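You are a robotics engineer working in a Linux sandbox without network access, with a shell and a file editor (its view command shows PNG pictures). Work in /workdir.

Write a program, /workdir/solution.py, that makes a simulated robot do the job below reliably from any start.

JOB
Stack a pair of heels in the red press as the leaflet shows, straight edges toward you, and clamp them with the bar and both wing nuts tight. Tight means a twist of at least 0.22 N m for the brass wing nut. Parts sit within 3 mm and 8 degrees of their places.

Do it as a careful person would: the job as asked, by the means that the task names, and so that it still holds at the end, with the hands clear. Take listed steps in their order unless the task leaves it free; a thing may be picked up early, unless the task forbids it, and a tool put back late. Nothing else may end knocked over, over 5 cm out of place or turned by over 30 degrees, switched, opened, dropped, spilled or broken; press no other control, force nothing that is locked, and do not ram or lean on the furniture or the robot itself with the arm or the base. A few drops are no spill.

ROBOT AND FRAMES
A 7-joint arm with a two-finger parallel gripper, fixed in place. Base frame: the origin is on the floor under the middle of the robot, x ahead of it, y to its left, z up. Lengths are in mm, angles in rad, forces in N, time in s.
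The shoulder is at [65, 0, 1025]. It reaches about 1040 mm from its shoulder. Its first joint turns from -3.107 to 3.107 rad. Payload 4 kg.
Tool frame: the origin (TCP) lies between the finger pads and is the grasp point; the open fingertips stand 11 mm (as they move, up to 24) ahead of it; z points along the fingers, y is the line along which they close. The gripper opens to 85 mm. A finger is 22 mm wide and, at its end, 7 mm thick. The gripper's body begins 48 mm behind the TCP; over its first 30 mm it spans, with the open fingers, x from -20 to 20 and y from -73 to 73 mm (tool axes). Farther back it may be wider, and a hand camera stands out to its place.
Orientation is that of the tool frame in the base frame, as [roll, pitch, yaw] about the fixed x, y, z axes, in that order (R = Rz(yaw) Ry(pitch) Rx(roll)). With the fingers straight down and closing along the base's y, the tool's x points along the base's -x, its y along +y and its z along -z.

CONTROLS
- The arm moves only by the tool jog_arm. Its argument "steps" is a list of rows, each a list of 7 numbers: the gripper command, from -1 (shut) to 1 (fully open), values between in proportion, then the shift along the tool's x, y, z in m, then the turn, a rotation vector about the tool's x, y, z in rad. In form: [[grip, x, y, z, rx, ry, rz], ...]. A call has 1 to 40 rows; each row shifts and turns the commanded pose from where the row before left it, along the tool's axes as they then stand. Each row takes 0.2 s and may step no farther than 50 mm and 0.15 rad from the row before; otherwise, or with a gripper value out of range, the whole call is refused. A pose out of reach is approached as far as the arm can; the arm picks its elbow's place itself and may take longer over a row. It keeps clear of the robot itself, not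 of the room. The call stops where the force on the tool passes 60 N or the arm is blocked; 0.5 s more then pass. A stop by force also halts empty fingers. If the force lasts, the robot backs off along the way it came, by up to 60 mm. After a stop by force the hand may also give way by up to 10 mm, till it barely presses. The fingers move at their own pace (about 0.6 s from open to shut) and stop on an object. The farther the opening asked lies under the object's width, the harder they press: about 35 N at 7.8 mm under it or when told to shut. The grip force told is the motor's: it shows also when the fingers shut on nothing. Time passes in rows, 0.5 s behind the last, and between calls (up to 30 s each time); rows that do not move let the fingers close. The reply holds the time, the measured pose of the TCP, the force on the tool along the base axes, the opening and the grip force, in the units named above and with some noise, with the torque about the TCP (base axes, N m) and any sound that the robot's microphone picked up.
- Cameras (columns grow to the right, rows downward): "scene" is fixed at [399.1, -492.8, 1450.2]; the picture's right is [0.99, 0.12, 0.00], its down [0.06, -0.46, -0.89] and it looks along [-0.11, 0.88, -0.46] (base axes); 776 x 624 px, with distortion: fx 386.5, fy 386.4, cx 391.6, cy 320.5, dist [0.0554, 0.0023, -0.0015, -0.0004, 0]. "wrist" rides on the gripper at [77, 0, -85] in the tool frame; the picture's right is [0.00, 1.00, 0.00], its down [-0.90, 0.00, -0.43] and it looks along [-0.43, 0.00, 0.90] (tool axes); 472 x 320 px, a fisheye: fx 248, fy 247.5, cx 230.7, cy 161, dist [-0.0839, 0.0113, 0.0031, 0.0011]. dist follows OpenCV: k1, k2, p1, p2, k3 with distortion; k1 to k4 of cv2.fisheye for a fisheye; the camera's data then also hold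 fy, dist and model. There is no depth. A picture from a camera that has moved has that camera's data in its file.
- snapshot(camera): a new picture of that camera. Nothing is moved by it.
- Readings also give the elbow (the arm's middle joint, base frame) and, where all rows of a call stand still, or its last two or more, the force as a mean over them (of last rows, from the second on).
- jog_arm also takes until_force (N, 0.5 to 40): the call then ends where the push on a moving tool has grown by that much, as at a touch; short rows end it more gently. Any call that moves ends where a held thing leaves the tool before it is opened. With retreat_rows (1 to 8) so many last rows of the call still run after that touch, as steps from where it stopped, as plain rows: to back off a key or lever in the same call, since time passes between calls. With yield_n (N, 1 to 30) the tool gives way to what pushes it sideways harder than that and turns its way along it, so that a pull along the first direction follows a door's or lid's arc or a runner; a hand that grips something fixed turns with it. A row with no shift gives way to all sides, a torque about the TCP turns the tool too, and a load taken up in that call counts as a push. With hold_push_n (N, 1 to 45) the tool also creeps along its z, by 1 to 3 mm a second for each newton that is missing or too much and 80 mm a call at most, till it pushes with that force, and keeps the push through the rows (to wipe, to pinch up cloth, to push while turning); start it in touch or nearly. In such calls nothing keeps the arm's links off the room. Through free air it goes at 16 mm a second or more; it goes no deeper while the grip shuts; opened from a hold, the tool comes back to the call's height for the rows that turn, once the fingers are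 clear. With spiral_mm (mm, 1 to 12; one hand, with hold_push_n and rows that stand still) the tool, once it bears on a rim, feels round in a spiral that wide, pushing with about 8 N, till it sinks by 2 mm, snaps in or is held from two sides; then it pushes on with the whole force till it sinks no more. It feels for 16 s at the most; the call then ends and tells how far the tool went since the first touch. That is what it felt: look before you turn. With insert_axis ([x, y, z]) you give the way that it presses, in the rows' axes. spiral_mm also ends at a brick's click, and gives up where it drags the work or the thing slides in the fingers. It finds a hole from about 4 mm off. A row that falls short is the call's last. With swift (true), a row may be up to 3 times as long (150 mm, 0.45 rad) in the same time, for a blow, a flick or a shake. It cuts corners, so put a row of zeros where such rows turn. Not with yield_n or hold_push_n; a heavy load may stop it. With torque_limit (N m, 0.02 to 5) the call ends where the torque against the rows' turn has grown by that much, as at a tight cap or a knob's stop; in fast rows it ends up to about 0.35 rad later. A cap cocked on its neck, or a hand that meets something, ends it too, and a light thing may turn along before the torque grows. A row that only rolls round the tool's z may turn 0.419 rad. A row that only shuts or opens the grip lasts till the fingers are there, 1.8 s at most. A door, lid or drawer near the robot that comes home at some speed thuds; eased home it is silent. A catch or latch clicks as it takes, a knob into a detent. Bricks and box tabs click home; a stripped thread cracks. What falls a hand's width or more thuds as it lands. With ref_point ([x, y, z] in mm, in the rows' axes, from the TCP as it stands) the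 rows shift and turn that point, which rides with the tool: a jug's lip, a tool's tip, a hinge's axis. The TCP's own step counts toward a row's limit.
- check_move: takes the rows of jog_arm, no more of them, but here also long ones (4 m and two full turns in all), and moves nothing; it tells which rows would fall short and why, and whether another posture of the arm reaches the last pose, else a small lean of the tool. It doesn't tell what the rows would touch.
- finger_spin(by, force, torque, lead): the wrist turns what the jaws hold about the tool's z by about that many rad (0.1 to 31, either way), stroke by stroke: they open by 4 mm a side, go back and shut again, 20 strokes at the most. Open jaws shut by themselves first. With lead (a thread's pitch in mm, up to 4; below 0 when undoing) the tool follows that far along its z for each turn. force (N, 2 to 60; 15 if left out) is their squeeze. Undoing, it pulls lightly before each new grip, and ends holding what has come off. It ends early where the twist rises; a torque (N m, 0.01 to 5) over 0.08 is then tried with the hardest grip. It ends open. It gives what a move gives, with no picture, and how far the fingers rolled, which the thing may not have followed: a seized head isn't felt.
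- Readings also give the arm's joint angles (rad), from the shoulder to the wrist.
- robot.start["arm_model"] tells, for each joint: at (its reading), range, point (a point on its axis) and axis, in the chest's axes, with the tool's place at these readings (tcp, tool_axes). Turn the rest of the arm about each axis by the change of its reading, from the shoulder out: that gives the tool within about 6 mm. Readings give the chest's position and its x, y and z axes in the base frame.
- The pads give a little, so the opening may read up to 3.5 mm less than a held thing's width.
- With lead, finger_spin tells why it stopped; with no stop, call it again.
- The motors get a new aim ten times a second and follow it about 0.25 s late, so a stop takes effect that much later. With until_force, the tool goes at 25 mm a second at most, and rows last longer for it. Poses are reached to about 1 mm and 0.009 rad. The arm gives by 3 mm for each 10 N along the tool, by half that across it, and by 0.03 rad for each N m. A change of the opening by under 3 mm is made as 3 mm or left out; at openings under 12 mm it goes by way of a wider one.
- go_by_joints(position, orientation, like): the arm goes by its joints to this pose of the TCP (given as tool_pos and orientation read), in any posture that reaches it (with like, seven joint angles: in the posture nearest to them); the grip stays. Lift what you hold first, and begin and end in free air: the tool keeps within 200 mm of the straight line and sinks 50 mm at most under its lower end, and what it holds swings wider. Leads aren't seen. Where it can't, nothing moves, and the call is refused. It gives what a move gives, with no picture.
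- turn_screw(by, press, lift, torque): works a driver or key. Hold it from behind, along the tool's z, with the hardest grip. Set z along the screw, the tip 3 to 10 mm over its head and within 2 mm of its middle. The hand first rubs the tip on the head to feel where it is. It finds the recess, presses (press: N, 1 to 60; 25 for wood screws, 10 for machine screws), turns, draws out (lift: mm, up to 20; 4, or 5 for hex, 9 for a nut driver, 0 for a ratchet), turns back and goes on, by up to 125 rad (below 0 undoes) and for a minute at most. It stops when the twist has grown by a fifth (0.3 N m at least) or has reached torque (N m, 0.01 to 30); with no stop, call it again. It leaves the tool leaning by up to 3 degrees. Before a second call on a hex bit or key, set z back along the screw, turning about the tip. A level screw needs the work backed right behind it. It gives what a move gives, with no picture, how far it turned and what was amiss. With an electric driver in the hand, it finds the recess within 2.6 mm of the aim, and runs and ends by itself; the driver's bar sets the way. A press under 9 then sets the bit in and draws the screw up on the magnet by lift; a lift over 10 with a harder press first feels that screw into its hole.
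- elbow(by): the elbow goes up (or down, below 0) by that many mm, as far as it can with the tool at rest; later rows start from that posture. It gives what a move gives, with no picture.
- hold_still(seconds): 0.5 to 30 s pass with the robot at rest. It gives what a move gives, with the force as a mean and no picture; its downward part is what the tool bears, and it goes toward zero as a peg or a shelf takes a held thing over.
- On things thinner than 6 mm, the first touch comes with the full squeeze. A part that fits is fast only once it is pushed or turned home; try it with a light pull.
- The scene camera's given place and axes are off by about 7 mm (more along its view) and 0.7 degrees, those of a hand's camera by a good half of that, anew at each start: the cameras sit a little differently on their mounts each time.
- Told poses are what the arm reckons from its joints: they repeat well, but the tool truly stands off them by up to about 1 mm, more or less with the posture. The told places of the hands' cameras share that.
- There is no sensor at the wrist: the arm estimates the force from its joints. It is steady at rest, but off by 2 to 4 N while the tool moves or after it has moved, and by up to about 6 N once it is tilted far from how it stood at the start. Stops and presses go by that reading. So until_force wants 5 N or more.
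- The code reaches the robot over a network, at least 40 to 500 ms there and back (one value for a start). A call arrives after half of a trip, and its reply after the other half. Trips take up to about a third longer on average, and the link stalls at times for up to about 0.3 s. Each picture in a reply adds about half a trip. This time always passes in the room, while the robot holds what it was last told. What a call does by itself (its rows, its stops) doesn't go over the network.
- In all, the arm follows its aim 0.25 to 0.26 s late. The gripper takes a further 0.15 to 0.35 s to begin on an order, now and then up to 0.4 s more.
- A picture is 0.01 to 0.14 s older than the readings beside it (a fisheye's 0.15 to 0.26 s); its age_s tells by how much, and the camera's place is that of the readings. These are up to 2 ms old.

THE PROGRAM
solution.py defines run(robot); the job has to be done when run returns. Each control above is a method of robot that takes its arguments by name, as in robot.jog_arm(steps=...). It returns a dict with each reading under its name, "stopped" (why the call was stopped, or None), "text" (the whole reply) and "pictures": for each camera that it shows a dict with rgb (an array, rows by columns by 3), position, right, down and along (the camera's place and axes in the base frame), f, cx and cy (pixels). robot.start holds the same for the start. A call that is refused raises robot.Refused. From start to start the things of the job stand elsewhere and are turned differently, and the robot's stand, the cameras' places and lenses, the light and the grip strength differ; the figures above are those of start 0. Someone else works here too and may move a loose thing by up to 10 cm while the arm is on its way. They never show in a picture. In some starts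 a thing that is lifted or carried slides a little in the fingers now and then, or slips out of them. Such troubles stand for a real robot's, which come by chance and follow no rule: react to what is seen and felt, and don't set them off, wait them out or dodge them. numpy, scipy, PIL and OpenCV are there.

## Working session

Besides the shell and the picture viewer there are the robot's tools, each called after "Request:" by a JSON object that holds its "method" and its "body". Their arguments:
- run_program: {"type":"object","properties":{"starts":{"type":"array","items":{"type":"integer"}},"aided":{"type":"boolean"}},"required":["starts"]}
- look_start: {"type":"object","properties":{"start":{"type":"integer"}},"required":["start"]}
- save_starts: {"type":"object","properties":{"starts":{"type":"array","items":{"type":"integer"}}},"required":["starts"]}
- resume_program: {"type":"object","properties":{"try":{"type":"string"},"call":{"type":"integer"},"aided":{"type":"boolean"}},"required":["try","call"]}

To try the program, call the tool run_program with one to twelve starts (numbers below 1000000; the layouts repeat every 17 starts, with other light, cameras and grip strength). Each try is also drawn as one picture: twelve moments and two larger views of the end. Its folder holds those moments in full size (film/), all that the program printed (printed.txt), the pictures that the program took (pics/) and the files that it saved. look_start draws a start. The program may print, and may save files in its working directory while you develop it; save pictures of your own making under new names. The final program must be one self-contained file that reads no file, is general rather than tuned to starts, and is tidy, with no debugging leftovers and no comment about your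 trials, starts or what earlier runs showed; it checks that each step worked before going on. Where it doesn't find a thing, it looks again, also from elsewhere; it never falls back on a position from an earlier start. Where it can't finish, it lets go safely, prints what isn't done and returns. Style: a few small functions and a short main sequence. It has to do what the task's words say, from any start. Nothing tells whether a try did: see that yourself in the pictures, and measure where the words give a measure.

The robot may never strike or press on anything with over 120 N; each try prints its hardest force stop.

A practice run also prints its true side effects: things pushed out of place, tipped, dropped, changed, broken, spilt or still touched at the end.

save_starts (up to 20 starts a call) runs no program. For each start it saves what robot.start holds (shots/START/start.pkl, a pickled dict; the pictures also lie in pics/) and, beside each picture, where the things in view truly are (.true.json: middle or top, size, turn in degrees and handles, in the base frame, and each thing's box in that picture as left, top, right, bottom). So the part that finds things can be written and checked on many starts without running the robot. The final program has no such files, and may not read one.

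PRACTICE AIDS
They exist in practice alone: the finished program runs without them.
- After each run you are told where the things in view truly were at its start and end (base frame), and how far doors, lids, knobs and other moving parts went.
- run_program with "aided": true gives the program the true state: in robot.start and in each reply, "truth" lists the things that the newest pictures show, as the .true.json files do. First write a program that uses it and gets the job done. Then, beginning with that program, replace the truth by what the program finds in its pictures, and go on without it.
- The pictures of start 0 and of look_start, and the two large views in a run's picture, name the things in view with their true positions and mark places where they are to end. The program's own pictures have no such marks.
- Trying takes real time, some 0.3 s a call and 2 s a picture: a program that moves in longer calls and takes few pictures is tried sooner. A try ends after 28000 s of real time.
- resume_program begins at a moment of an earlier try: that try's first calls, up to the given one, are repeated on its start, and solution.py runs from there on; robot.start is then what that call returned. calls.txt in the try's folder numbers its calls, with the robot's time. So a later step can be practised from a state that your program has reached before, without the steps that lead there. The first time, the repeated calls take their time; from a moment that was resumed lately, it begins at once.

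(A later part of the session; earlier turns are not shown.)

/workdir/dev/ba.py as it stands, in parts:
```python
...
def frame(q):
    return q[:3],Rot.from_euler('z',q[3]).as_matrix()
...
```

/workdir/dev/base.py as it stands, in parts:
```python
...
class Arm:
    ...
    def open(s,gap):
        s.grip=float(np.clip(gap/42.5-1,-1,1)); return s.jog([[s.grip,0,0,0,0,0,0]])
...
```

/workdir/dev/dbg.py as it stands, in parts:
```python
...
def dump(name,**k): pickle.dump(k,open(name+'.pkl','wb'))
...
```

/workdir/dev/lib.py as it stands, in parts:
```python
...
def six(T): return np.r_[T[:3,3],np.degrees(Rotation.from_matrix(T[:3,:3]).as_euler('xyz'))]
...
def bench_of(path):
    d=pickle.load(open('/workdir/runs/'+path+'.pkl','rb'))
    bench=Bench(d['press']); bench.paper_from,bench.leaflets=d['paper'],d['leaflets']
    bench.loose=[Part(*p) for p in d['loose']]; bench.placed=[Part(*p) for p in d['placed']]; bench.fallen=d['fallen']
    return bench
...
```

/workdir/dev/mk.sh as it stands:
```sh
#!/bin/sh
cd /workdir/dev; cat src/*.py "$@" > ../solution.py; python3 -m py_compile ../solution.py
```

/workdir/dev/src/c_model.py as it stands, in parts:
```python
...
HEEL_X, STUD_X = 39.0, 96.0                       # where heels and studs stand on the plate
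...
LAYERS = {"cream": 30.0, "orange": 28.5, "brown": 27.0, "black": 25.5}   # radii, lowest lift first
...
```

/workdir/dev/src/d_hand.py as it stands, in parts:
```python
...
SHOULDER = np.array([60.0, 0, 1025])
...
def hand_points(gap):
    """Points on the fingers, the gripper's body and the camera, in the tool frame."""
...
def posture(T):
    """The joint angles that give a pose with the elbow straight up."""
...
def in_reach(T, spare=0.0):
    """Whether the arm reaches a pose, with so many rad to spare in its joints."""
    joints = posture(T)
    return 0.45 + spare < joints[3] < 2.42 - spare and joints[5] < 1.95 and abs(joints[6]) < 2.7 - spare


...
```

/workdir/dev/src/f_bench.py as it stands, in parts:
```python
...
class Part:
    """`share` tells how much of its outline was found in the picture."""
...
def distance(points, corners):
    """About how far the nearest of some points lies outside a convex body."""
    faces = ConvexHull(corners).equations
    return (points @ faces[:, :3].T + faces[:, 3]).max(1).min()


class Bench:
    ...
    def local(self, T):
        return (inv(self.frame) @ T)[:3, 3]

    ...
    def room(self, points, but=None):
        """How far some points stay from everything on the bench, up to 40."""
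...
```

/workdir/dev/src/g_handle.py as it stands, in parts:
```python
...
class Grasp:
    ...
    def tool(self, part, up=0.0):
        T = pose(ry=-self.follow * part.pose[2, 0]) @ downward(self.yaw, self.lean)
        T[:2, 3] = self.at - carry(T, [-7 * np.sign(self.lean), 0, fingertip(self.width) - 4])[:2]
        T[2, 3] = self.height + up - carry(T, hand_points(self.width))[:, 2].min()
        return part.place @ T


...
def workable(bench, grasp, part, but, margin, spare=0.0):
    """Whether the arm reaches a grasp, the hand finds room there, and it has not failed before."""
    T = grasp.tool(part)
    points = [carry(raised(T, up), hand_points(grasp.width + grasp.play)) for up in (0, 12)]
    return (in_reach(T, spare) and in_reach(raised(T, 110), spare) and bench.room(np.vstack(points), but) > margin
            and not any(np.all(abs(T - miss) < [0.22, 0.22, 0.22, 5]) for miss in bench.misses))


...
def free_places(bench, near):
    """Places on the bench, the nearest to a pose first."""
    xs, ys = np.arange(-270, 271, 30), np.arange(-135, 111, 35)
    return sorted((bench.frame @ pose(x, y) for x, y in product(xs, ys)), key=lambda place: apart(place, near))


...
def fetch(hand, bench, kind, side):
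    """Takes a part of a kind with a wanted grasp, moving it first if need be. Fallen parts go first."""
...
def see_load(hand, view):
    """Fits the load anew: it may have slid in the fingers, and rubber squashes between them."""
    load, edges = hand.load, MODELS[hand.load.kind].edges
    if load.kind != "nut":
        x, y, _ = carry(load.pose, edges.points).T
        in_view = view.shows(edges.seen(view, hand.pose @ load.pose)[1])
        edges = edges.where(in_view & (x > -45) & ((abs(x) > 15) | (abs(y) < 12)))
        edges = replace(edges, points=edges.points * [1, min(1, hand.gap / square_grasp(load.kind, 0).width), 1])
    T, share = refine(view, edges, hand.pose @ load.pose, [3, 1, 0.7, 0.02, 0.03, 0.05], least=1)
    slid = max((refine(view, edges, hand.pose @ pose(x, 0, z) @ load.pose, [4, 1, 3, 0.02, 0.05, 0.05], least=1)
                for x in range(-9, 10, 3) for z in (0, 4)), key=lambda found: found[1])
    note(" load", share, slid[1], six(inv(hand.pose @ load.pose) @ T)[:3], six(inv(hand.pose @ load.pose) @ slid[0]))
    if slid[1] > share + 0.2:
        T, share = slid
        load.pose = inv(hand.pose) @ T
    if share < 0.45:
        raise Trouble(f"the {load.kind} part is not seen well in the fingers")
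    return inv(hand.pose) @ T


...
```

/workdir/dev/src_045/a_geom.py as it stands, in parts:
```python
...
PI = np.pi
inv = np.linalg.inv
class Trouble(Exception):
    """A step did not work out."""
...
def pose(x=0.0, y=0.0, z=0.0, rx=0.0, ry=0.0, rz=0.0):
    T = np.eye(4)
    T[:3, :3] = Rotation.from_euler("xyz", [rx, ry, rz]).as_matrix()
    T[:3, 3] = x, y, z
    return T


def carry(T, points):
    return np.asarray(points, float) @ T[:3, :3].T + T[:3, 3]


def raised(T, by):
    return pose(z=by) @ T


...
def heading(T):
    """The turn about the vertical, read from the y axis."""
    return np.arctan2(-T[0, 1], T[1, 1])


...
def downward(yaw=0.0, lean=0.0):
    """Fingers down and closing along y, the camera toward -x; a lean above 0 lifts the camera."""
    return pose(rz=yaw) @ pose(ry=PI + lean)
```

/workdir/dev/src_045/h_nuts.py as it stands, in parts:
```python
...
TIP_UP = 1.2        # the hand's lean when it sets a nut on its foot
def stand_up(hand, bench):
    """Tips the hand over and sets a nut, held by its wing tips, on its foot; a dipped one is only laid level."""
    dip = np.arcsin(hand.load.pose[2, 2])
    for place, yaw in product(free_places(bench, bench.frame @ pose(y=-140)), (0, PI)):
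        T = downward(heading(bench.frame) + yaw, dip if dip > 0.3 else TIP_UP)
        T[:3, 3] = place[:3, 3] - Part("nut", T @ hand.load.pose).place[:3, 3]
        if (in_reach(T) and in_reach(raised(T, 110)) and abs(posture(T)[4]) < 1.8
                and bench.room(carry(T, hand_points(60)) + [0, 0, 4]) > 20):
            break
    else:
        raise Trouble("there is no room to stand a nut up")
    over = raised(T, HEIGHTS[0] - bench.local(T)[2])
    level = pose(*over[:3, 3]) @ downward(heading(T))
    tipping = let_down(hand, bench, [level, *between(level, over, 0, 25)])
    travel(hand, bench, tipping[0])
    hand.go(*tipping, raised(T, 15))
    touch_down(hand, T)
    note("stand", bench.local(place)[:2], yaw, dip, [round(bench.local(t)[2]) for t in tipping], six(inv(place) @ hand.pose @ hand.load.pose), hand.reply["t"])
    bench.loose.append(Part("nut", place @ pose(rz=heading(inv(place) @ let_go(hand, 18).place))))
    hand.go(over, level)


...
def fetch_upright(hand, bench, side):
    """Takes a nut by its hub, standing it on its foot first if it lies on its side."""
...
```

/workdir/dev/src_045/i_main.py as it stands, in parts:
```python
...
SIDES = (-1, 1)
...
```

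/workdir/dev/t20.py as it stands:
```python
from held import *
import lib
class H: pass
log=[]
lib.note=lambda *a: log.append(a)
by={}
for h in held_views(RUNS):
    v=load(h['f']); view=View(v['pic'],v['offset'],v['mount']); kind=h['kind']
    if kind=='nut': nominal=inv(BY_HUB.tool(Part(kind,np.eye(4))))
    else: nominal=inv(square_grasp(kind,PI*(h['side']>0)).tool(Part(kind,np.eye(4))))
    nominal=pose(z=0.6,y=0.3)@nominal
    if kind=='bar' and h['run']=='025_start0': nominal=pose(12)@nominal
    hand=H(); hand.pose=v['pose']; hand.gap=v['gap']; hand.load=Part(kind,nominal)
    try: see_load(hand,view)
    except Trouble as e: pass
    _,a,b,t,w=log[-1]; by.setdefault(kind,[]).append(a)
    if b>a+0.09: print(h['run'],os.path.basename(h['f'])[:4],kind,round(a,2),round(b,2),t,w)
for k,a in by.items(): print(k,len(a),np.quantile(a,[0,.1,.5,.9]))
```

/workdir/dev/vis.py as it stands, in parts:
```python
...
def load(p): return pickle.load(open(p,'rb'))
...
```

```bash
cd /workdir/dev && cat held.py; time python3 t20.py 2>&1 | tail -40
```

```text
from lib import *
import re
def held_views(runs):
    """(file, kind, side, share, slip, outcome z) for every line_up view"""
    out=[]
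    for run in runs:
        fs=sorted(glob.glob(f'../runs/{run}/v*_line_up.pkl')); i=0; step=0; pend=[]
        for l in open(f'../runs/{run}/printed.txt'):
            m=re.match(r'KEEP step(\d+)',l)
            if m: step=int(m.group(1))
            if l.startswith(' line_up'):
                kind=(['cream']*2+['orange']*2+['brown']*2+['black']*2+['bar']+['nut']*6)[step]
                side=-1 if step in(8,9) else 1 if step==11 else (-1,1)[step%2]
                nums=[float(x) for x in re.findall(r'-?\d+\.?\d*',l.replace('line_up',''))]
                out.append(dict(f=fs[i],run=run,kind=kind,side=side,share=nums[0],slip=np.array(nums[1:7]),step=step)); i+=1
    return out
RUNS=['025_start0','025_start1','025_start2']+[f'027_start{s}' for s in (3,4,5,6,7,8)]
025_start2 v069 nut 0.78 0.89 [ 0.56 -0.26 -0.37] [ 2.59 -0.34 -2.76  0.36 -1.27 -0.29]
027_start3 v024 cream 0.85 0.98 [-1.    0.82  0.97] [ 0.01  0.84  2.29 -0.15 -0.33  0.11]
027_start3 v025 cream 0.85 0.98 [-0.97  0.9   0.99] [-0.18  0.89  2.03 -0.14 -0.01  0.14]
027_start3 v087 nut 0.84 0.94 [ 0.36 -1.03  0.08] [-0.13 -0.9   0.71  0.67  0.25 -0.7 ]
027_start4 v024 cream 0.42 0.98 [1.47 0.5  0.  ] [ 4.29 -0.07 -1.75 -0.24 -0.06 -0.66]
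027_start4 v038 orange 0.17 0.95 [-0.65  0.14  0.1 ] [-3.95  0.34 -2.47 -0.23 -1.09  0.71]
027_start4 v045 orange 0.42 0.97 [-0.48  0.96 -0.  ] [-2.86  0.43 -1.38 -0.37 -0.23  0.79]
027_start4 v046 orange 0.43 0.95 [-0.75  0.87  0.04] [-3.14  0.32 -1.67 -0.36 -0.53  0.84]
027_start4 v049 orange 0.65 0.97 [-1.21  0.   -0.46] [-3.76 -0.25 -3.42 -0.13 -1.32  0.57]
027_start4 v050 orange 0.65 0.95 [-1.32 -0.07 -0.55] [-4.04 -0.33 -3.69 -0.25 -0.84  0.59]
027_start4 v051 orange 0.67 0.95 [-1.05  0.08 -0.5 ] [-4.   -0.01 -3.89 -0.15 -0.91  0.23]
027_start4 v052 orange 0.75 0.92 [-1.86 -0.   -1.02] [-3.85  0.02 -3.63  0.08 -1.02  0.56]
027_start4 v079 black 0.36 0.88 [-1.89  0.87  0.05] [-6.46  0.06 -3.49  0.14 -1.17  1.23]
027_start6 v026 orange 0.85 1.0 [0.88 0.05 0.82] [-0.22  0.06  2.29 -0.01 -0.    0.21]
027_start6 v030 orange 0.88 0.98 [-0.65  0.56  0.73] [ 0.25  0.47  1.95 -0.05 -0.34 -0.17]
027_start6 v034 brown 0.81 0.97 [1.77 0.28 0.7 ] [ 0.98  0.32  1.72 -0.11  0.    0.71]
027_start8 v031 cream 0.63 0.92 [ 0.51  0.64 -0.62] [-2.16  0.6  -3.91 -0.22 -0.64  0.33]
027_start8 v032 cream 0.67 0.95 [-0.07  0.79 -0.86] [-2.33  0.73 -3.72 -0.3  -0.46  0.35]
027_start8 v033 cream 0.53 0.98 [-1.51  0.51 -0.5 ] [-2.04  0.52 -3.82 -0.34 -3.78  0.38]
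027_start8 v034 cream 0.58 0.93 [-0.25  0.44 -1.21] [-1.77  0.23 -3.39 -0.44 -3.72  0.45]
027_start8 v039 orange 0.87 0.97 [-1.7   0.32 -0.88] [-0.75  0.34 -2.2  -0.2   0.12  0.35]
cream 41 [0.42 0.67 0.95 1.  ]
orange 40 [0.17 0.65 0.93 0.98]
brown 33 [0.81 0.9  0.95 0.98]
black 29 [0.36 0.84 0.89 0.95]
bar 23 [0.93 0.93 0.96 1.  ]
nut 33 [0.64 0.7  0.78 0.85]
real	0m43.387s
user	0m43.245s
sys	0m0.148s
```

```bash
cd /workdir/dev && sed -i 's/for x in range(-9, 10, 3) for z in (0, 4))/for x in range(-12, 13, 3) for z in (0, 4))/' src/g_handle.py && cat t28.py; cat t22.py | head -60
```

```text
from t21 import *
import lib
class Done(Exception): pass
last=[None]
def stop(*a,**k): last[0]=a; raise Done()
lib.take=stop; lib.travel=stop; lib.note=lambda *a:None
class H: pass
rng=np.random.default_rng(int(sys.argv[1])); N=int(sys.argv[2]); tot={}; t=time.time()
for run in [f'037_start{s}' for s in (1,4,5,8,9,11,14,15)]:
    d=pickle.load(open(f'../runs/{run}/state_step9.pkl','rb')); b=Bench(d['press']); b.leaflets=d['leaflets']; b.placed=[Part(*p) for p in d['placed']]
    n=0
    while n<N:
        b.loose=[]; x,y=rng.uniform(-170,170),rng.uniform(-95,95)
        place=b.frame@pose(x,y,rz=rng.uniform(-PI,PI)); k=rng.integers(5)
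        part=Part('nut',[*lying_at(place),place][k]); r=b.room(np.vstack([part.corners,part.middle])+[0,0,1])
        if not 0.5<r<15: continue
        b.loose.append(part); n+=1; res='none'; t1=time.time()
        try:
            w=wanted_grasps(part,1)
            if any(workable(b,g,part,part,2.5) for g in w): res='direct'
            else:
                res='shift'; shift(H(),b,part,w[0]); res='nudge'; nudge(H(),b,part); res='none'
        except Done:
            if res=='shift': g=last[0][3]; res=f'shift w{g.width:.0f} lean {g.lean}'
        tot[res]=tot.get(res,0)+1
        if res in('none','nudge'): print(run,res,k,round(x),round(y),round(np.degrees(heading(inv(b.frame)@place))),'room',round(r,1),round(time.time()-t1,1))
print(time.time()-t); [print(k,v) for k,v in sorted(tot.items())]
from t21 import *
import lib
from held import RUNS
class Done(Exception): pass
def stop(*a,**k): raise Done()
lib.take=stop; lib.travel=stop; lib.note=lambda *a:None
class H: pass
rng=np.random.default_rng(int(sys.argv[2])); kindsel=sys.argv[1]; N=int(sys.argv[3])
im=np.full((600,900,3),255,np.uint8); px=lambda x,y:(int(x+500),int(350-y)); tot={}
for run in RUNS:
    d=pickle.load(open(f'../runs/{run}/state_step0.pkl','rb')); b=Bench(d['press'])
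    for f in sorted(glob.glob(f'../runs/{run}/v*_survey.pkl'))[1:3]:
        v=load(f); b.see_leaflets(View(v['pic'],v['offset'],v['mount']))
    allp=[Part(*p) for p in d['loose']]
    keep=[p for p in allp if {'cream':True,'nut':p.kind=='nut','bar':p.kind in('nut','bar')}[kindsel]]
    if kindsel!='cream':
        b.placed=[Part(k,b.press@pose(s*HEEL_X,0,8*i)) for i,k in enumerate(LAYERS) for s in (-1,1)]+([Part('bar',b.press@pose(z=32))] if kindsel=='nut' else [])
    n=0; t=time.time()
    while n<N:
        old=rng.choice([p for p in keep if p.kind==kindsel]); b.loose=[p for p in keep if p is not old]
        r=rng.uniform(30,110); a=rng.uniform(0,7); x,y=b.local(old.place)[:2]+[r*np.cos(a),r*np.sin(a)]
        place=b.frame@pose(x,y,rz=rng.uniform(-PI,PI))
        part=Part(kindsel,lying_at(place)[rng.integers(3)] if kindsel=='nut' else place)
        if not(-440<x<340 and -205<y<320) or b.room(np.vstack([part.corners,part.middle])+[0,0,2])<2 or any(distance(o.corners,part.corners)<1 for o in b.loose): continue
        b.loose.append(part); n+=1; res='none'
        try:
            w=wanted_grasps(part,1)
            if any(workable(b,g,part,part,2.5) for g in w): res='direct'
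            else:
                res='shift'; shift(H(),b,part,w[0]); res='nudge'; nudge(H(),b,part); res='none'
        except Done: pass
        tot[res]=tot.get(res,0)+1
        cv2.circle(im,px(x,y),4,{'direct':(0,200,0),'shift':(0,0,255),'nudge':(255,160,0),'none':(255,0,0)}[res],-1)
        if res in('none','nudge'): print(run,res,round(x),round(y),round(np.degrees(heading(inv(b.frame)@place))),'r',round(np.hypot(*(place[:2,3]-SHOULDER[:2]))))
cv2.rectangle(im,px(-125,50),px(125,-50),(0,0,0)); cv2.rectangle(im,px(-210,370),px(210,180),(0,0,0)); cv2.rectangle(im,px(-700,370),px(-335,180),(0,0,0))
print(tot); save(f'/tmp/mc_{kindsel}.png',im)
```

```bash
cd /workdir/dev && nproc && cat > t35.py <<'EOF'
"""whole-job planner Monte Carlo over all layouts"""
from lib import *
import lib, time, re, collections
lib.note=lambda *a:None
class H: load=None
class Nudged(Exception): pass
stats=collections.Counter(); cur={}
def take(hand,bench,part,grasp):
    if cur['move'] and rng.random()<0.25:
        cur['move']-=1
        for _ in range(50):
            r=rng.uniform(30,100); a=rng.uniform(0,7); x,y=bench.local(part.place)[:2]+[r*np.cos(a),r*np.sin(a)]
            place=bench.frame@pose(x,y,rz=heading(inv(bench.frame)@part.place)+rng.uniform(-.6,.6))
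            new=Part(part.kind,place@inv(part.place)@part.pose)
            if -440<x<330 and -195<y<320 and bench.room(np.vstack([new.corners,new.middle])+[0,0,2],part)>3 and not any(distance(o.corners,new.corners)<3 for o in bench.loose if o is not part):
                part.pose=new.pose; break
        if not workable(bench,grasp,part,part,1.0): return False
    bench.loose.remove(part); hand.taken_at=grasp.tool(part); hand.pose=hand.taken_at; hand.load=Part(part.kind,inv(hand.pose)@part.pose); return True
def put_down(hand,bench,goal):
    stats['shift']+=1; bench.loose.append(Part(hand.load.kind,goal@hand.load.pose))
def travel(*a): raise Nudged()
def stand_up(hand,bench):
    for place, yaw in product(free_places(bench, bench.frame @ pose(y=-140)), (0, PI)):
        T = downward(heading(bench.frame) + yaw, TIP_UP)
        T[:3, 3] = place[:3, 3] - Part("nut", T @ hand.load.pose).place[:3, 3]
        if (in_reach(T) and in_reach(raised(T, 110)) and abs(posture(T)[4]) < 1.8 and bench.room(carry(T, hand_points(60)) + [0, 0, 4]) > 20): break
    else: raise Trouble('no room to stand')
    bench.loose.append(Part("nut", place @ pose(rz=heading(inv(place) @ Part('nut',T@hand.load.pose).place))))
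lib.take,lib.put_down,lib.travel,lib.stand_up=take,put_down,travel,stand_up
lay={}
for f in sorted(glob.glob('../runs/0[34][3-9]_start*/state_step0.pkl')):
    if 'leaflets' in pickle.load(open(f,'rb')): lay[int(re.search(r'start(\d+)',f).group(1))%17]=f[8:-4]
seed=int(sys.argv[1]); rng=np.random.default_rng(seed); N=int(sys.argv[2])
if seed==0: print(sorted(lay))
for L,path in sorted(lay.items()):
  for n in range(N):
    b=bench_of(path); h=H(); cur['move']=0 if seed==0 else 2; t=time.time(); res='ok'
    try:
        for kind,side in [(k,s) for k in LAYERS for s in SIDES]+[('bar',-1),('nut',-1),('nut',1)]:
            if kind=='nut': fetch_upright(h,b,side); b.placed.append(Part('nut',b.press@pose(side*STUD_X,0,44)))
            else: fetch(h,b,kind,side); b.placed.append(Part(kind,b.press@pose(0 if kind=='bar' else side*HEEL_X,0,[*LAYERS,'bar'].index(kind)*8)))
    except Nudged: res='nudge'
    except Trouble as e: res=str(e)
    stats[res]+=1
    if res!='ok': print(L,path,res,kind,side,[(six(inv(b.frame)@p.place)[[0,1,5]].round().tolist(),round(np.hypot(*(p.pose[:2,3]-SHOULDER[:2])))) for p in b.loose if p.kind==kind],flush=True); pickle.dump((b.press,b.leaflets,[(p.kind,p.pose) for p in b.loose],[(p.kind,p.pose) for p in b.placed],kind,side),open(f'/tmp/mc_{seed}_{L}_{n}.pkl','wb'))
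    stats['sec']+=time.time()-t
print(stats)
EOF
timeout 550 python3 t35.py 0 1
```

```text
2
[0, 1, 2, 3, 4, 5, 6, 7, 8, 9, 11, 13, 14, 15, 16]
Counter({'sec': 226.90555930137634, 'shift': 51, 'ok': 15})
```

```bash
cd /workdir/dev && ./mk.sh dbg.py && (nohup python3 t35.py 1 6 > /tmp/mc1.txt 2>&1 &) ; echo started
```

```text
started
```

Request:
{"method": "run_program", "body": {"starts": [111,138,108,112,113,114,115,116,117,118]}}

```text
start 111: the program ran to its end; ended at 1327 s after 655 calls; force stops 0; side effects: none; picture: runs/049_start111/film.png
truly, at the start (base frame, mm): cream heel lift middle [378.0, 639.0, 744.0], turned 73.0 degrees; cream heel lift middle [524.0, 199.0, 744.0], turned -110.0 degrees; orange heel lift middle [467.0, 283.0, 744.0], turned 177.0 degrees; orange heel lift middle [256.0, 767.0, 744.0], turned 109.0 degrees; brown heel lift middle [201.0, 589.0, 744.0], turned -55.0 degrees; brown heel lift middle [620.0, 365.0, 744.0], turned 165.0 degrees; black top piece middle [584.0, 454.0, 744.0], turned 45.0 degrees; black top piece middle [188.0, 448.0, 744.0], turned -41.0 degrees; press bar middle [342.0, 410.0, 746.0], turned 143.0 degrees; brass wing nut middle [302.0, 587.0, 748.0], turned 6.0 degrees; brass wing nut middle [453.0, 521.0, 748.0], turned 105.0 degrees
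truly, at the end (base frame, mm): cream heel lift middle [428.0, 451.0, 756.0], turned -45.0 degrees; cream heel lift middle [372.0, 506.0, 756.0], turned -45.0 degrees; orange heel lift middle [372.0, 505.0, 764.0], turned -45.0 degrees; orange heel lift middle [427.0, 449.0, 764.0], turned -45.0 degrees; brown heel lift middle [371.0, 504.0, 772.0], turned -45.0 degrees; brown heel lift middle [427.0, 449.0, 772.0], turned -44.0 degrees; black top piece middle [426.0, 448.0, 780.0], turned -45.0 degrees; black top piece middle [370.0, 504.0, 780.0], turned -45.0 degrees; press bar middle [397.0, 476.0, 790.0], turned 135.0 degrees; brass wing nut middle [466.0, 408.0, 806.0], turned -25.0 degrees; brass wing nut middle [330.0, 544.0, 806.0], turned -11.0 degrees; heel leaflet middle [606.0, 667.0, 873.0], turned -45.0 degrees
 turned 0.0 35.8 -0.05/17 -0.11/17 -0.17/17 -0.08/17 -0.17/17 -0.18/17 0.00/17 -0.09/17 -0.13/17 -0.07/16 -0.09/16 -0.07/16
 turned 0.0 35.9 -0.08/17 -0.11/17 -0.06/17 -0.13/17 -0.04/17 -0.15/17 -0.12/17 0.00/17 -0.11/16 -0.11/16 -0.15/16
 turned 14.65 35.8 -0.13/17 -0.19/17 -0.22/17 -0.23/17 -0.16/16 0.09/16 0.27/16 0.30/16 0.35/17 0.40/17 0.67/17 0.67/17 0.72/17 0.
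 turned 13.93 35.5 0.19/16 0.37/16 0.32/16 0.35/16 0.39/16 0.45/16 0.53/17 0.52/17 0.54/17 0.62/17 0.77/17 0.73/17 1.02/18 0.92/17
Done: both heels are stacked and clamped.

start 138: the program ran to its end; ended at 1332 s after 718 calls; force stops 0; side effects: none; picture: runs/049_start138/film.png
truly, at the start (base frame, mm): cream heel lift middle [374.0, 636.0, 744.0], turned 67.0 degrees; cream heel lift middle [420.0, 204.0, 744.0], turned -8.0 degrees; orange heel lift middle [640.0, 387.0, 744.0], turned -90.0 degrees; orange heel lift middle [214.0, 627.0, 744.0], turned 142.0 degrees; brown heel lift middle [279.0, 683.0, 744.0], turned -48.0 degrees; brown heel lift middle [509.0, 282.0, 744.0], turned 117.0 degrees; black top piece middle [567.0, 446.0, 744.0], turned -11.0 degrees; black top piece middle [106.0, 730.0, 744.0], turned 124.0 degrees; press bar middle [186.0, 514.0, 746.0], turned -43.0 degrees; brass wing nut middle [459.0, 398.0, 748.0], turned -62.0 degrees; brass wing nut middle [362.0, 337.0, 748.0], turned -80.0 degrees
truly, at the end (base frame, mm): cream heel lift middle [393.0, 485.0, 756.0], turned -45.0 degrees; cream heel lift middle [337.0, 541.0, 756.0], turned -45.0 degrees; orange heel lift middle [392.0, 485.0, 764.0], turned -45.0 degrees; orange heel lift middle [336.0, 540.0, 764.0], turned -45.0 degrees; brown heel lift middle [392.0, 484.0, 772.0], turned -45.0 degrees; brown heel lift middle [336.0, 540.0, 772.0], turned -45.0 degrees; black top piece middle [335.0, 539.0, 780.0], turned -45.0 degrees; black top piece middle [391.0, 483.0, 780.0], turned -45.0 degrees; press bar middle [363.0, 512.0, 790.0], turned -45.0 degrees; brass wing nut middle [431.0, 443.0, 806.0], turned -46.0 degrees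; brass wing nut middle [295.0, 579.0, 806.0], turned 32.0 degrees; heel leaflet middle [535.0, 706.0, 873.0], turned -42.0 degrees
stack ('bar', -1): the part slipped out of the fingers
  call 277
missed bar 5.02 [ -94.13  -78.18   25.39  179.86    0.12 -177.96]
 turned 0.0 40.9 0.08/17 -0.10/17 -0.13/17 -0.04/17 -0.07/17 -0.01/17 -0.08/16 0.00/16 -0.06/16 0.03/16 0.09/16 -0.01/16
not workable nut [177.91  13.39   8.48  90.    21.63 -25.36]
not workable nut [  -2.03 -135.44   -0.      0.      0.     84.42]
 turned 0.0 41.7 0.08/17 0.01/17 -0.05/17 -0.01/17 0.01/17 -0.04/17 -0.06/17 0.07/17 -0.01/17 -0.05/17 -0.01/17 -0.03/17
 turned 14.41 42.2 0.07/17 -0.04/17 0.01/17 -0.01/17 0.00/17 0.05/17 0.00/17 -0.14/17 0.05/17 0.01/17 -0.20/16 0.14/16 0.60/16 0.9
 turned 15.49 41.8 0.49/16 0.48/16 0.49/16 0.58/16 0.54/16 0.60/16 0.53/16 0.61/16 0.68/16 0.60/16 0.58/16 0.59/16 0.70/17 0.81/17
Done: both heels are stacked and clamped.

start 108: the program ran to its end; ended at 1508 s after 682 calls; force stops 0; side effects: none; picture: runs/049_start108/film.png
truly, at the start (base frame, mm): cream heel lift middle [304.0, 466.0, 744.0], turned -79.0 degrees; cream heel lift middle [542.0, 152.0, 744.0], turned -67.0 degrees; orange heel lift middle [463.0, 89.0, 744.0], turned -97.0 degrees; orange heel lift middle [193.0, 587.0, 744.0], turned -7.0 degrees; brown heel lift middle [222.0, 416.0, 744.0], turned 50.0 degrees; brown heel lift middle [686.0, 144.0, 744.0], turned -26.0 degrees; black top piece middle [626.0, 273.0, 744.0], turned -134.0 degrees; black top piece middle [353.0, 594.0, 744.0], turned 86.0 degrees; press bar middle [348.0, 214.0, 746.0], turned -66.0 degrees; brass wing nut middle [476.0, 421.0, 748.0], turned 83.0 degrees; brass wing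 nut middle [532.0, 337.0, 748.0], turned 134.0 degrees; heel leaflet middle [627.0, 493.0, 873.0], turned -45.0 degrees
truly, at the end (base frame, mm): cream heel lift middle [462.0, 274.0, 756.0], turned -45.0 degrees; cream heel lift middle [408.0, 328.0, 756.0], turned -45.0 degrees; orange heel lift middle [407.0, 328.0, 764.0], turned -45.0 degrees; orange heel lift middle [463.0, 273.0, 764.0], turned -45.0 degrees; brown heel lift middle [463.0, 272.0, 772.0], turned -45.0 degrees; brown heel lift middle [406.0, 327.0, 772.0], turned -45.0 degrees; black top piece middle [406.0, 326.0, 780.0], turned -45.0 degrees; black top piece middle [461.0, 272.0, 780.0], turned -45.0 degrees; press bar middle [434.0, 299.0, 790.0], turned 135.0 degrees; brass wing nut middle [501.0, 231.0, 806.0], turned -69.0 degrees; brass wing nut middle [366.0, 367.0, 806.0], turned 30.0 degrees; heel leaflet middle [627.0, 493.0, 873.0], turned -45.0 degrees
stack ('cream', -1): the part slipped out of the fingers
  call 58
spiral
stack ('black', 1): the part slipped out of the fingers
  call 266
 turned 0.0 42.7 0.00/17 0.03/17 -0.04/17 0.00/17 -0.05/17 -0.10/17 0.01/16 -0.03/16 -0.08/16 0.03/16 -0.06/16 0.09/16
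 turned 0.0 42.6 0.05/17 0.04/17 0.02/17 0.02/17 -0.05/17 -0.01/17 -0.01/17 0.05/17 -0.03/17 -0.04/17 0.08/17 -0.11/17
 turned 13.33 42.6 -0.12/17 0.04/17 0.04/17 0.01/17 -0.06/17 -0.03/17 -0.02/17 0.01/17 -0.01/17 -0.01/17 -0.13/16 0.11/16 0.75/16 
 turned 15.49 43.1 0.50/16 0.47/16 0.49/16 0.57/16 0.50/16 0.67/16 0.66/16 0.73/16 0.59/16 0.63/17 0.73/17 0.91/17 0.82/17 0.77/17
Done: both heels are stacked and clamped.

start 112: the program ran to its end; ended at 1246 s after 681 calls; force stops 0; side effects: none; picture: runs/049_start112/film.png
truly, at the start (base frame, mm): cream heel lift middle [170.0, 597.0, 744.0], turned 97.0 degrees; cream heel lift middle [753.0, 220.0, 744.0], turned 125.0 degrees; orange heel lift middle [572.0, 96.0, 744.0], turned 27.0 degrees; orange heel lift middle [229.0, 423.0, 744.0], turned 137.0 degrees; brown heel lift middle [272.0, 653.0, 744.0], turned 14.0 degrees; brown heel lift middle [680.0, 124.0, 744.0], turned -142.0 degrees; black top piece middle [614.0, 184.0, 744.0], turned -29.0 degrees; black top piece middle [349.0, 467.0, 744.0], turned -153.0 degrees; press bar middle [358.0, 327.0, 746.0], turned -47.0 degrees; brass wing nut middle [607.0, 333.0, 748.0], turned -148.0 degrees; brass wing nut middle [512.0, 432.0, 748.0], turned -8.0 degrees
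truly, at the end (base frame, mm): cream heel lift middle [498.0, 308.0, 756.0], turned -46.0 degrees; cream heel lift middle [443.0, 364.0, 756.0], turned -45.0 degrees; orange heel lift middle [498.0, 308.0, 764.0], turned -45.0 degrees; orange heel lift middle [442.0, 363.0, 764.0], turned -45.0 degrees; brown heel lift middle [497.0, 307.0, 772.0], turned -44.0 degrees; brown heel lift middle [442.0, 363.0, 772.0], turned -45.0 degrees; black top piece middle [497.0, 307.0, 780.0], turned -45.0 degrees; black top piece middle [441.0, 362.0, 780.0], turned -45.0 degrees; press bar middle [469.0, 334.0, 790.0], turned -45.0 degrees; brass wing nut middle [537.0, 267.0, 806.0], turned 167.0 degrees; brass wing nut middle [401.0, 402.0, 806.0], turned -161.0 degrees; heel leaflet middle [645.0, 520.0, 873.0], turned -41.0 degrees
missed bar 5.08 [-82.44 -82.89  25.08 180.     0.   178.43]
missed bar 4.96 [-64.57 -83.82  24.95 180.     0.    -1.6 ]
missed bar 5.14 [-73.65 -83.33  24.87 180.     0.   178.44]
missed bar 5.29 [-73.03 -83.59  24.71 180.     0.    -1.57]
missed bar 4.56 [-74.39 -83.24  26.9  180.   -17.19 178.46]
missed bar 4.17 [-72.44 -83.69  26.82 180.   -17.19  -1.54]
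missed bar 4.7 [-71.61 -83.34  26.78 180.    17.19 178.42]
 turned 0.0 45.0 0.12/17 0.03/17 0.16/17 0.03/17 0.11/17 -0.05/17 -0.03/17 0.05/17 0.04/17 -0.02/17 0.01/17 -0.12/17
 turned 0.0 45.0 0.02/17 -0.09/17 0.02/17 0.08/17 0.08/17 0.10/17 0.12/17 -0.05/17 -0.08/17 -0.01/17 0.02/17
 turned 13.09 45.6 0.06/17 -0.06/17 -0.05/17 -0.11/17 -0.04/17 -0.06/17 -0.03/17 0.09/17 0.02/17 0.00/16 0.38/16 0.66/16 0.73/17 0
 turned 15.85 44.9 0.24/16 0.22/16 0.26/16 0.38/16 0.43/16 0.30/16 0.50/16 0.42/16 0.50/16 0.58/16 0.76/17 0.61/17 0.76/17 0.81/17
Done: both heels are stacked and clamped.

start 113: the program ran to its end; ended at 4 s after 2 calls; force stops 0; side effects: none; picture: runs/049_start113/film.png
truly, at the start (base frame, mm): cream heel lift middle [254.0, 713.0, 744.0], turned -106.0 degrees; cream heel lift middle [446.0, 181.0, 744.0], turned 146.0 degrees; orange heel lift middle [516.0, 307.0, 744.0], turned 53.0 degrees; orange heel lift middle [69.0, 602.0, 744.0], turned 3.0 degrees; brown heel lift middle [149.0, 487.0, 744.0], turned 48.0 degrees; brown heel lift middle [554.0, 213.0, 744.0], turned 55.0 degrees; black top piece middle [512.0, 456.0, 744.0], turned 54.0 degrees; black top piece middle [102.0, 757.0, 744.0], turned -36.0 degrees; press bar middle [310.0, 312.0, 746.0], turned 126.0 degrees; brass wing nut middle [226.0, 612.0, 748.0], turned -172.0 degrees; brass wing nut middle [357.0, 547.0, 748.0], turned -3.0 degrees; red lasting pin middle [-39.0, 736.0, 764.0], turned -45.0 degrees; red lasting pin middle [-62.0, 759.0, 764.0], turned -45.0 degrees; red lasting pin middle [-14.0, 761.0, 764.0], turned -45.0 degrees; red lasting pin middle [-37.0, 783.0, 764.0], turned -45.0 degrees; red lasting pin middle [-84.0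, 781.0, 764.0], turned -45.0 degrees
truly, at the end (base frame, mm): cream heel lift middle [254.0, 713.0, 744.0], turned -106.0 degrees; cream heel lift middle [446.0, 181.0, 744.0], turned 146.0 degrees; orange heel lift middle [516.0, 307.0, 744.0], turned 53.0 degrees; orange heel lift middle [69.0, 602.0, 744.0], turned 3.0 degrees; brown heel lift middle [149.0, 487.0, 744.0], turned 48.0 degrees; brown heel lift middle [554.0, 213.0, 744.0], turned 55.0 degrees; black top piece middle [512.0, 456.0, 744.0], turned 54.0 degrees; black top piece middle [102.0, 757.0, 744.0], turned -36.0 degrees; press bar middle [310.0, 312.0, 746.0], turned 126.0 degrees; brass wing nut middle [226.0, 612.0, 748.0], turned -172.0 degrees; brass wing nut middle [357.0, 547.0, 748.0], turned -3.0 degrees
Stopped, as the arm did not get there (out of reach). Not done: [('stack', 'cream', -1), ('stack', 'cream', 1), ('stack', 'orange', -1), ('stack', 'orange', 1), ('stack', 'brown', -1), ('stack', 'brown', 1), ('stack', 'black', -1), ('stack', 'black', 1), ('stack', 'bar', -1), ('start_nut', -1), ('run_down', -1), ('start_nut', 1), ('run_down', 1), ('tighten', -1), ('tighten', 1)]

start 114: the program ran to its end; ended at 1297 s after 704 calls; force stops 0; side effects: none; picture: runs/049_start114/film.png
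truly, at the start (base frame, mm): cream heel lift middle [139.0, 480.0, 744.0], turned -141.0 degrees; cream heel lift middle [492.0, 251.0, 744.0], turned -177.0 degrees; orange heel lift middle [541.0, 159.0, 744.0], turned -51.0 degrees; orange heel lift middle [233.0, 698.0, 744.0], turned 43.0 degrees; brown heel lift middle [94.0, 582.0, 744.0], turned 143.0 degrees; brown heel lift middle [659.0, 296.0, 744.0], turned -45.0 degrees; black top piece middle [498.0, 463.0, 744.0], turned 5.0 degrees; black top piece middle [316.0, 656.0, 744.0], turned 171.0 degrees; press bar middle [259.0, 335.0, 746.0], turned 130.0 degrees; brass wing nut middle [279.0, 578.0, 748.0], turned -104.0 degrees; brass wing nut middle [321.0, 362.0, 748.0], turned 141.0 degrees; heel leaflet middle [589.0, 596.0, 873.0], turned -45.0 degrees
truly, at the end (base frame, mm): cream heel lift middle [427.0, 380.0, 756.0], turned -45.0 degrees; cream heel lift middle [372.0, 435.0, 756.0], turned -45.0 degrees; orange heel lift middle [372.0, 434.0, 764.0], turned -45.0 degrees; orange heel lift middle [427.0, 380.0, 764.0], turned -45.0 degrees; black top piece middle [370.0, 433.0, 780.0], turned -45.0 degrees; black top piece middle [426.0, 378.0, 780.0], turned -45.0 degrees; press bar middle [397.0, 405.0, 790.0], turned -45.0 degrees; brass wing nut middle [466.0, 337.0, 806.0], turned 136.0 degrees; brass wing nut middle [330.0, 473.0, 806.0], turned -169.0 degrees; heel leaflet middle [589.0, 596.0, 873.0], turned -45.0 degrees
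stack ('bar', -1): the part slipped out of the fingers
  call 268
not workable nut [-155.44 -137.24   -0.      0.      0.     92.75]
start_nut (-1,): the part slipped out of the fingers
  call 344
not there nut
 turned 0.0 28.0 0.00/17 -0.14/17 -0.07/17 0.07/17 0.07/17 -0.03/16 0.02/16 -0.01/16 0.02/16 -0.01/16 -0.01/16 -0.01/16
 turned 0.0 28.4 0.05/17 0.07/17 -0.04/17 0.07/17 0.00/17 0.14/17 0.00/17 0.02/17 -0.08/17 0.03/17 -0.04/17
 turned 13.09 27.9 0.05/17 0.12/17 0.07/17 -0.06/17 -0.01/17 0.00/17 -0.03/17 -0.07/16 0.03/16 0.26/16 0.47/16 0.31/16 0.71/17 0.6
 turned 13.45 27.6 0.46/17 0.57/17 0.48/17 0.64/17 0.66/17 0.63/17 0.64/17 0.78/17 0.67/17 0.82/18 0.83/18 0.78/18 0.72/18 0.88/18
Done: both heels are stacked and clamped.

start 115: the program ran to its end; ended at 1205 s after 659 calls; force stops 0; side effects: none; picture: runs/049_start115/film.png
truly, at the start (base frame, mm): cream heel lift middle [539.0, 313.0, 744.0], turned 146.0 degrees; cream heel lift middle [441.0, -83.0, 744.0], turned 6.0 degrees; orange heel lift middle [618.0, -227.0, 744.0], turned 153.0 degrees; orange heel lift middle [369.0, 143.0, 744.0], turned 151.0 degrees; brown heel lift middle [347.0, 297.0, 744.0], turned 163.0 degrees; brown heel lift middle [636.0, 78.0, 744.0], turned -13.0 degrees; black top piece middle [580.0, -92.0, 744.0], turned 125.0 degrees; black top piece middle [437.0, 268.0, 744.0], turned 110.0 degrees; press bar middle [337.0, -107.0, 746.0], turned -86.0 degrees; brass wing nut middle [592.0, 180.0, 748.0], turned -79.0 degrees; brass wing nut middle [418.0, 28.0, 748.0], turned -87.0 degrees
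truly, at the end (base frame, mm): cream heel lift middle [521.0, 94.0, 756.0], turned -90.0 degrees; cream heel lift middle [521.0, 16.0, 756.0], turned -90.0 degrees; orange heel lift middle [519.0, 15.0, 764.0], turned -90.0 degrees; orange heel lift middle [519.0, 94.0, 764.0], turned -90.0 degrees; brown heel lift middle [519.0, 94.0, 772.0], turned -91.0 degrees; brown heel lift middle [519.0, 16.0, 772.0], turned -90.0 degrees; black top piece middle [518.0, 94.0, 780.0], turned -91.0 degrees; black top piece middle [518.0, 16.0, 780.0], turned -90.0 degrees; press bar middle [518.0, 55.0, 790.0], turned -90.0 degrees; brass wing nut middle [518.0, -41.0, 806.0], turned 116.0 degrees; brass wing nut middle [518.0, 151.0, 806.0], turned 157.0 degrees; heel leaflet middle [791.0, 63.0, 873.0], turned -92.0 degrees
 turned 0.0 31.9 0.22/17 0.19/17 0.11/17 0.26/17 0.15/17 0.13/17 0.11/17 0.19/17 0.13/17 0.11/17 0.16/17 0.10/17
 turned 0.0 31.3 0.18/17 0.15/17 0.12/17 0.17/17 0.09/17 0.18/17 0.13/17 0.17/17 0.17/16 0.13/16 0.04/16
 turned 13.33 32.0 0.14/17 0.15/17 0.16/17 0.09/17 0.14/17 0.16/17 0.18/17 0.21/17 0.18/16 0.05/16 0.40/16 0.87/16 0.86/17 0.89/17
 turned 15.01 32.0 0.42/16 0.53/16 0.53/16 0.52/16 0.53/16 0.40/16 0.65/16 0.59/16 0.53/16 0.76/16 0.68/16 0.79/17 0.58/17 0.95/17
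Done: both heels are stacked and clamped.

start 116: the program ran to its end; ended at 1228 s after 683 calls; force stops 0; side effects: none; picture: runs/049_start116/film.png
truly, at the start (base frame, mm): cream heel lift middle [212.0, 603.0, 744.0], turned 86.0 degrees; cream heel lift middle [613.0, 102.0, 744.0], turned -116.0 degrees; orange heel lift middle [498.0, 195.0, 744.0], turned 94.0 degrees; orange heel lift middle [250.0, 437.0, 744.0], turned 121.0 degrees; brown heel lift middle [421.0, 502.0, 744.0], turned -140.0 degrees; brown heel lift middle [644.0, 341.0, 744.0], turned -31.0 degrees; black top piece middle [697.0, 250.0, 744.0], turned -49.0 degrees; black top piece middle [351.0, 638.0, 744.0], turned -143.0 degrees; press bar middle [341.0, 278.0, 746.0], turned -45.0 degrees; brass wing nut middle [335.0, 370.0, 748.0], turned 101.0 degrees; brass wing nut middle [469.0, 115.0, 748.0], turned -51.0 degrees
truly, at the end (base frame, mm): cream heel lift middle [463.0, 343.0, 756.0], turned -45.0 degrees; cream heel lift middle [407.0, 400.0, 756.0], turned -45.0 degrees; orange heel lift middle [407.0, 399.0, 764.0], turned -45.0 degrees; orange heel lift middle [463.0, 344.0, 764.0], turned -45.0 degrees; brown heel lift middle [406.0, 399.0, 772.0], turned -45.0 degrees; brown heel lift middle [462.0, 343.0, 772.0], turned -45.0 degrees; black top piece middle [406.0, 398.0, 780.0], turned -45.0 degrees; black top piece middle [461.0, 343.0, 780.0], turned -45.0 degrees; press bar middle [433.0, 371.0, 790.0], turned -45.0 degrees; brass wing nut middle [365.0, 438.0, 806.0], turned -134.0 degrees; brass wing nut middle [501.0, 302.0, 806.0], turned 129.0 degrees; heel leaflet middle [639.0, 565.0, 873.0], turned -45.0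 degrees
stack ('brown', 1): the part slipped out of the fingers
  call 170
stack ('black', 1): the part slipped out of the fingers
  call 256
missed nut 14.69 [-61.37 -75.19  27.19 180.   -17.19 -33.54]
 turned 0.0 40.3 0.37/17 0.17/17 0.12/17 0.12/17 0.03/17 0.27/17 0.10/17 0.13/17 0.14/17 0.06/17 0.15/17 0.05/16
 turned 0.0 40.3 0.18/17 0.24/17 0.06/17 0.22/17 0.19/17 0.22/16 0.08/16 0.36/16 0.24/16 0.33/16 0.22/16 0.18/16
 turned 14.77 40.4 0.13/17 0.08/17 0.23/17 0.22/17 0.18/17 0.10/17 0.27/17 0.08/17 0.12/17 0.32/17 -0.10/17 0.05/16 0.53/16 0.84/1
 turned 17.29 40.2 0.23/17 -0.02/16 0.21/16 0.78/16 0.63/16 0.59/16 0.69/16 0.80/17 0.65/16 0.79/16 0.85/16 0.81/17 1.08/17
Done: both heels are stacked and clamped.

start 117: the program ran to its end; ended at 2314 s after 862 calls; force stops 0; side effects: none; picture: runs/049_start117/film.png
truly, at the start (base frame, mm): cream heel lift middle [324.0, 635.0, 744.0], turned -155.0 degrees; cream heel lift middle [463.0, 201.0, 744.0], turned -143.0 degrees; orange heel lift middle [510.0, 314.0, 744.0], turned -103.0 degrees; orange heel lift middle [231.0, 593.0, 744.0], turned -31.0 degrees; brown heel lift middle [273.0, 717.0, 744.0], turned 96.0 degrees; brown heel lift middle [524.0, 469.0, 744.0], turned -29.0 degrees; black top piece middle [613.0, 369.0, 744.0], turned 174.0 degrees; black top piece middle [361.0, 788.0, 744.0], turned -144.0 degrees; press bar middle [311.0, 351.0, 746.0], turned -28.0 degrees; brass wing nut middle [294.0, 490.0, 748.0], turned 144.0 degrees; brass wing nut middle [567.0, 254.0, 748.0], turned 88.0 degrees
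truly, at the end (base frame, mm): cream heel lift middle [427.0, 451.0, 756.0], turned -45.0 degrees; cream heel lift middle [373.0, 505.0, 756.0], turned -45.0 degrees; orange heel lift middle [372.0, 504.0, 764.0], turned -45.0 degrees; orange heel lift middle [427.0, 450.0, 764.0], turned -45.0 degrees; brown heel lift middle [426.0, 450.0, 772.0], turned -45.0 degrees; brown heel lift middle [371.0, 504.0, 772.0], turned -45.0 degrees; black top piece middle [370.0, 504.0, 780.0], turned -45.0 degrees; black top piece middle [427.0, 448.0, 780.0], turned -45.0 degrees; press bar middle [398.0, 476.0, 790.0], turned -45.0 degrees; brass wing nut middle [282.0, 487.0, 750.0], turned 105.0 degrees; brass wing nut middle [330.0, 544.0, 807.0], turned 115.0 degrees; heel leaflet middle [597.0, 631.0, 873.0], turned -42.0 degrees
stack ('brown', 1): the part slipped out of the fingers
  call 194
start_nut (-1,): the part slipped out of the fingers
  call 354
not there nut
 turned 0.0 36.8 0.19/17 0.11/17 0.02/17 0.11/17 0.12/17 0.11/17 0.04/17 0.07/17 0.07/17 0.16/17 0.09/17 0.12/17
start_nut (1,): the part slipped out of the fingers
  call 490
not there nut
not there nut
not there nut
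not there nut
not there nut
not there nut
not there nut
not there nut
not there nut
start_nut (1,): no nut part was found that can be taken
  call 548
not there nut
not there nut
not there nut
not there nut
not there nut
not there nut
not there nut
not there nut
not there nut
not there nut
start_nut (1,): no nut part was found that can be taken
  call 598
not there nut
not there nut
not there nut
not there nut
not there nut
not there nut
not there nut
not there nut
not there nut
not there nut
start_nut (1,): no nut part was found that can be taken
  call 649
missed nut 4.11 [-89.59 -74.05  26.84 180.     0.   -29.6 ]
not there nut
not there nut
not there nut
not there nut
not there nut
not there nut
not there nut
not there nut
not there nut
start_nut (1,): no nut part was found that can be taken
  call 707
not there nut
not there nut
not there nut
not there nut
not there nut
not there nut
not there nut
not there nut
not there nut
not there nut
start_nut (1,): no nut part was found that can be taken
  call 757
not there nut
not there nut
not there nut
not there nut
not there nut
not there nut
not there nut
not there nut
not there nut
not there nut
start_nut (1,): no nut part was found that can be taken
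  call 807
not there nut
not there nut
not there nut
not there nut
not there nut
not there nut
not there nut
not there nut
not there nut
not there nut
start_nut (1,): no nut part was found that can be taken
  call 857
Stopped, as a step failed again and again. Not done: [('start_nut', 1), ('run_down', 1), ('tighten', -1), ('tighten', 1)]

start 118: the program ran to its end; ended at 1427 s after 728 calls; force stops 0; side effects: none; picture: runs/049_start118/film.png
truly, at the start (base frame, mm): cream heel lift middle [410.0, 523.0, 744.0], turned 111.0 degrees; cream heel lift middle [481.0, 115.0, 744.0], turned -108.0 degrees; orange heel lift middle [576.0, 368.0, 744.0], turned 142.0 degrees; orange heel lift middle [239.0, 637.0, 744.0], turned -41.0 degrees; brown heel lift middle [136.0, 533.0, 744.0], turned -59.0 degrees; brown heel lift middle [691.0, 318.0, 744.0], turned 157.0 degrees; black top piece middle [572.0, 187.0, 744.0], turned 174.0 degrees; black top piece middle [217.0, 477.0, 744.0], turned 13.0 degrees; press bar middle [325.0, 298.0, 746.0], turned 104.0 degrees; brass wing nut middle [502.0, 301.0, 748.0], turned 11.0 degrees; brass wing nut middle [292.0, 538.0, 748.0], turned 100.0 degrees; red lasting pin middle [-4.0, 701.0, 764.0], turned -45.0 degrees; red lasting pin middle [21.0, 725.0, 764.0], turned -45.0 degrees; red lasting pin middle [-26.0, 723.0, 764.0], turned -45.0 degrees; red lasting pin middle [-1.0, 748.0, 764.0], turned -45.0 degrees
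truly, at the end (base frame, mm): cream heel lift middle [427.0, 380.0, 756.0], turned -45.0 degrees; cream heel lift middle [373.0, 435.0, 756.0], turned -45.0 degrees; orange heel lift middle [372.0, 433.0, 764.0], turned -45.0 degrees; orange heel lift middle [427.0, 379.0, 764.0], turned -45.0 degrees; brown heel lift middle [372.0, 433.0, 772.0], turned -45.0 degrees; brown heel lift middle [427.0, 378.0, 772.0], turned -45.0 degrees; black top piece middle [426.0, 377.0, 780.0], turned -45.0 degrees; black top piece middle [371.0, 432.0, 780.0], turned -45.0 degrees; press bar middle [398.0, 404.0, 790.0], turned -45.0 degrees; brass wing nut middle [330.0, 473.0, 806.0], turned -156.0 degrees; brass wing nut middle [466.0, 337.0, 806.0], turned -10.0 degrees; heel leaflet middle [552.0, 618.0, 873.0], turned -45.0 degrees
stack ('orange', -1): the part slipped out of the fingers
  call 124
stack ('brown', 1): the part slipped out of the fingers
  call 217
start_nut (-1,): the part slipped out of the fingers
  call 350
 turned 0.0 30.4 -0.06/17 -0.17/17 0.13/17 0.06/17 -0.09/17 0.03/17 -0.03/17 -0.02/16 -0.04/16 -0.16/16 -0.05/16 -0.12/16
not there nut
 turned 0.0 30.3 -0.06/17 0.06/17 -0.10/17 -0.18/17 -0.15/17 -0.10/17 -0.11/17 -0.07/17 -0.03/16 0.04/16 -0.10/16 -0.15/16
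 turned 14.65 31.2 0.05/17 0.06/17 -0.07/17 -0.04/17 -0.03/17 -0.04/17 -0.03/17 0.16/17 0.01/17 -0.18/16 0.15/16 0.24/16 0.87/17 0
 turned 15.73 30.3 0.25/16 0.28/16 0.23/16 0.35/16 0.46/16 0.39/16 0.43/16 0.61/16 0.60/16 0.51/16 0.76/16 0.62/17 0.67/17 0.75/17
Done: both heels are stacked and clamped.
```

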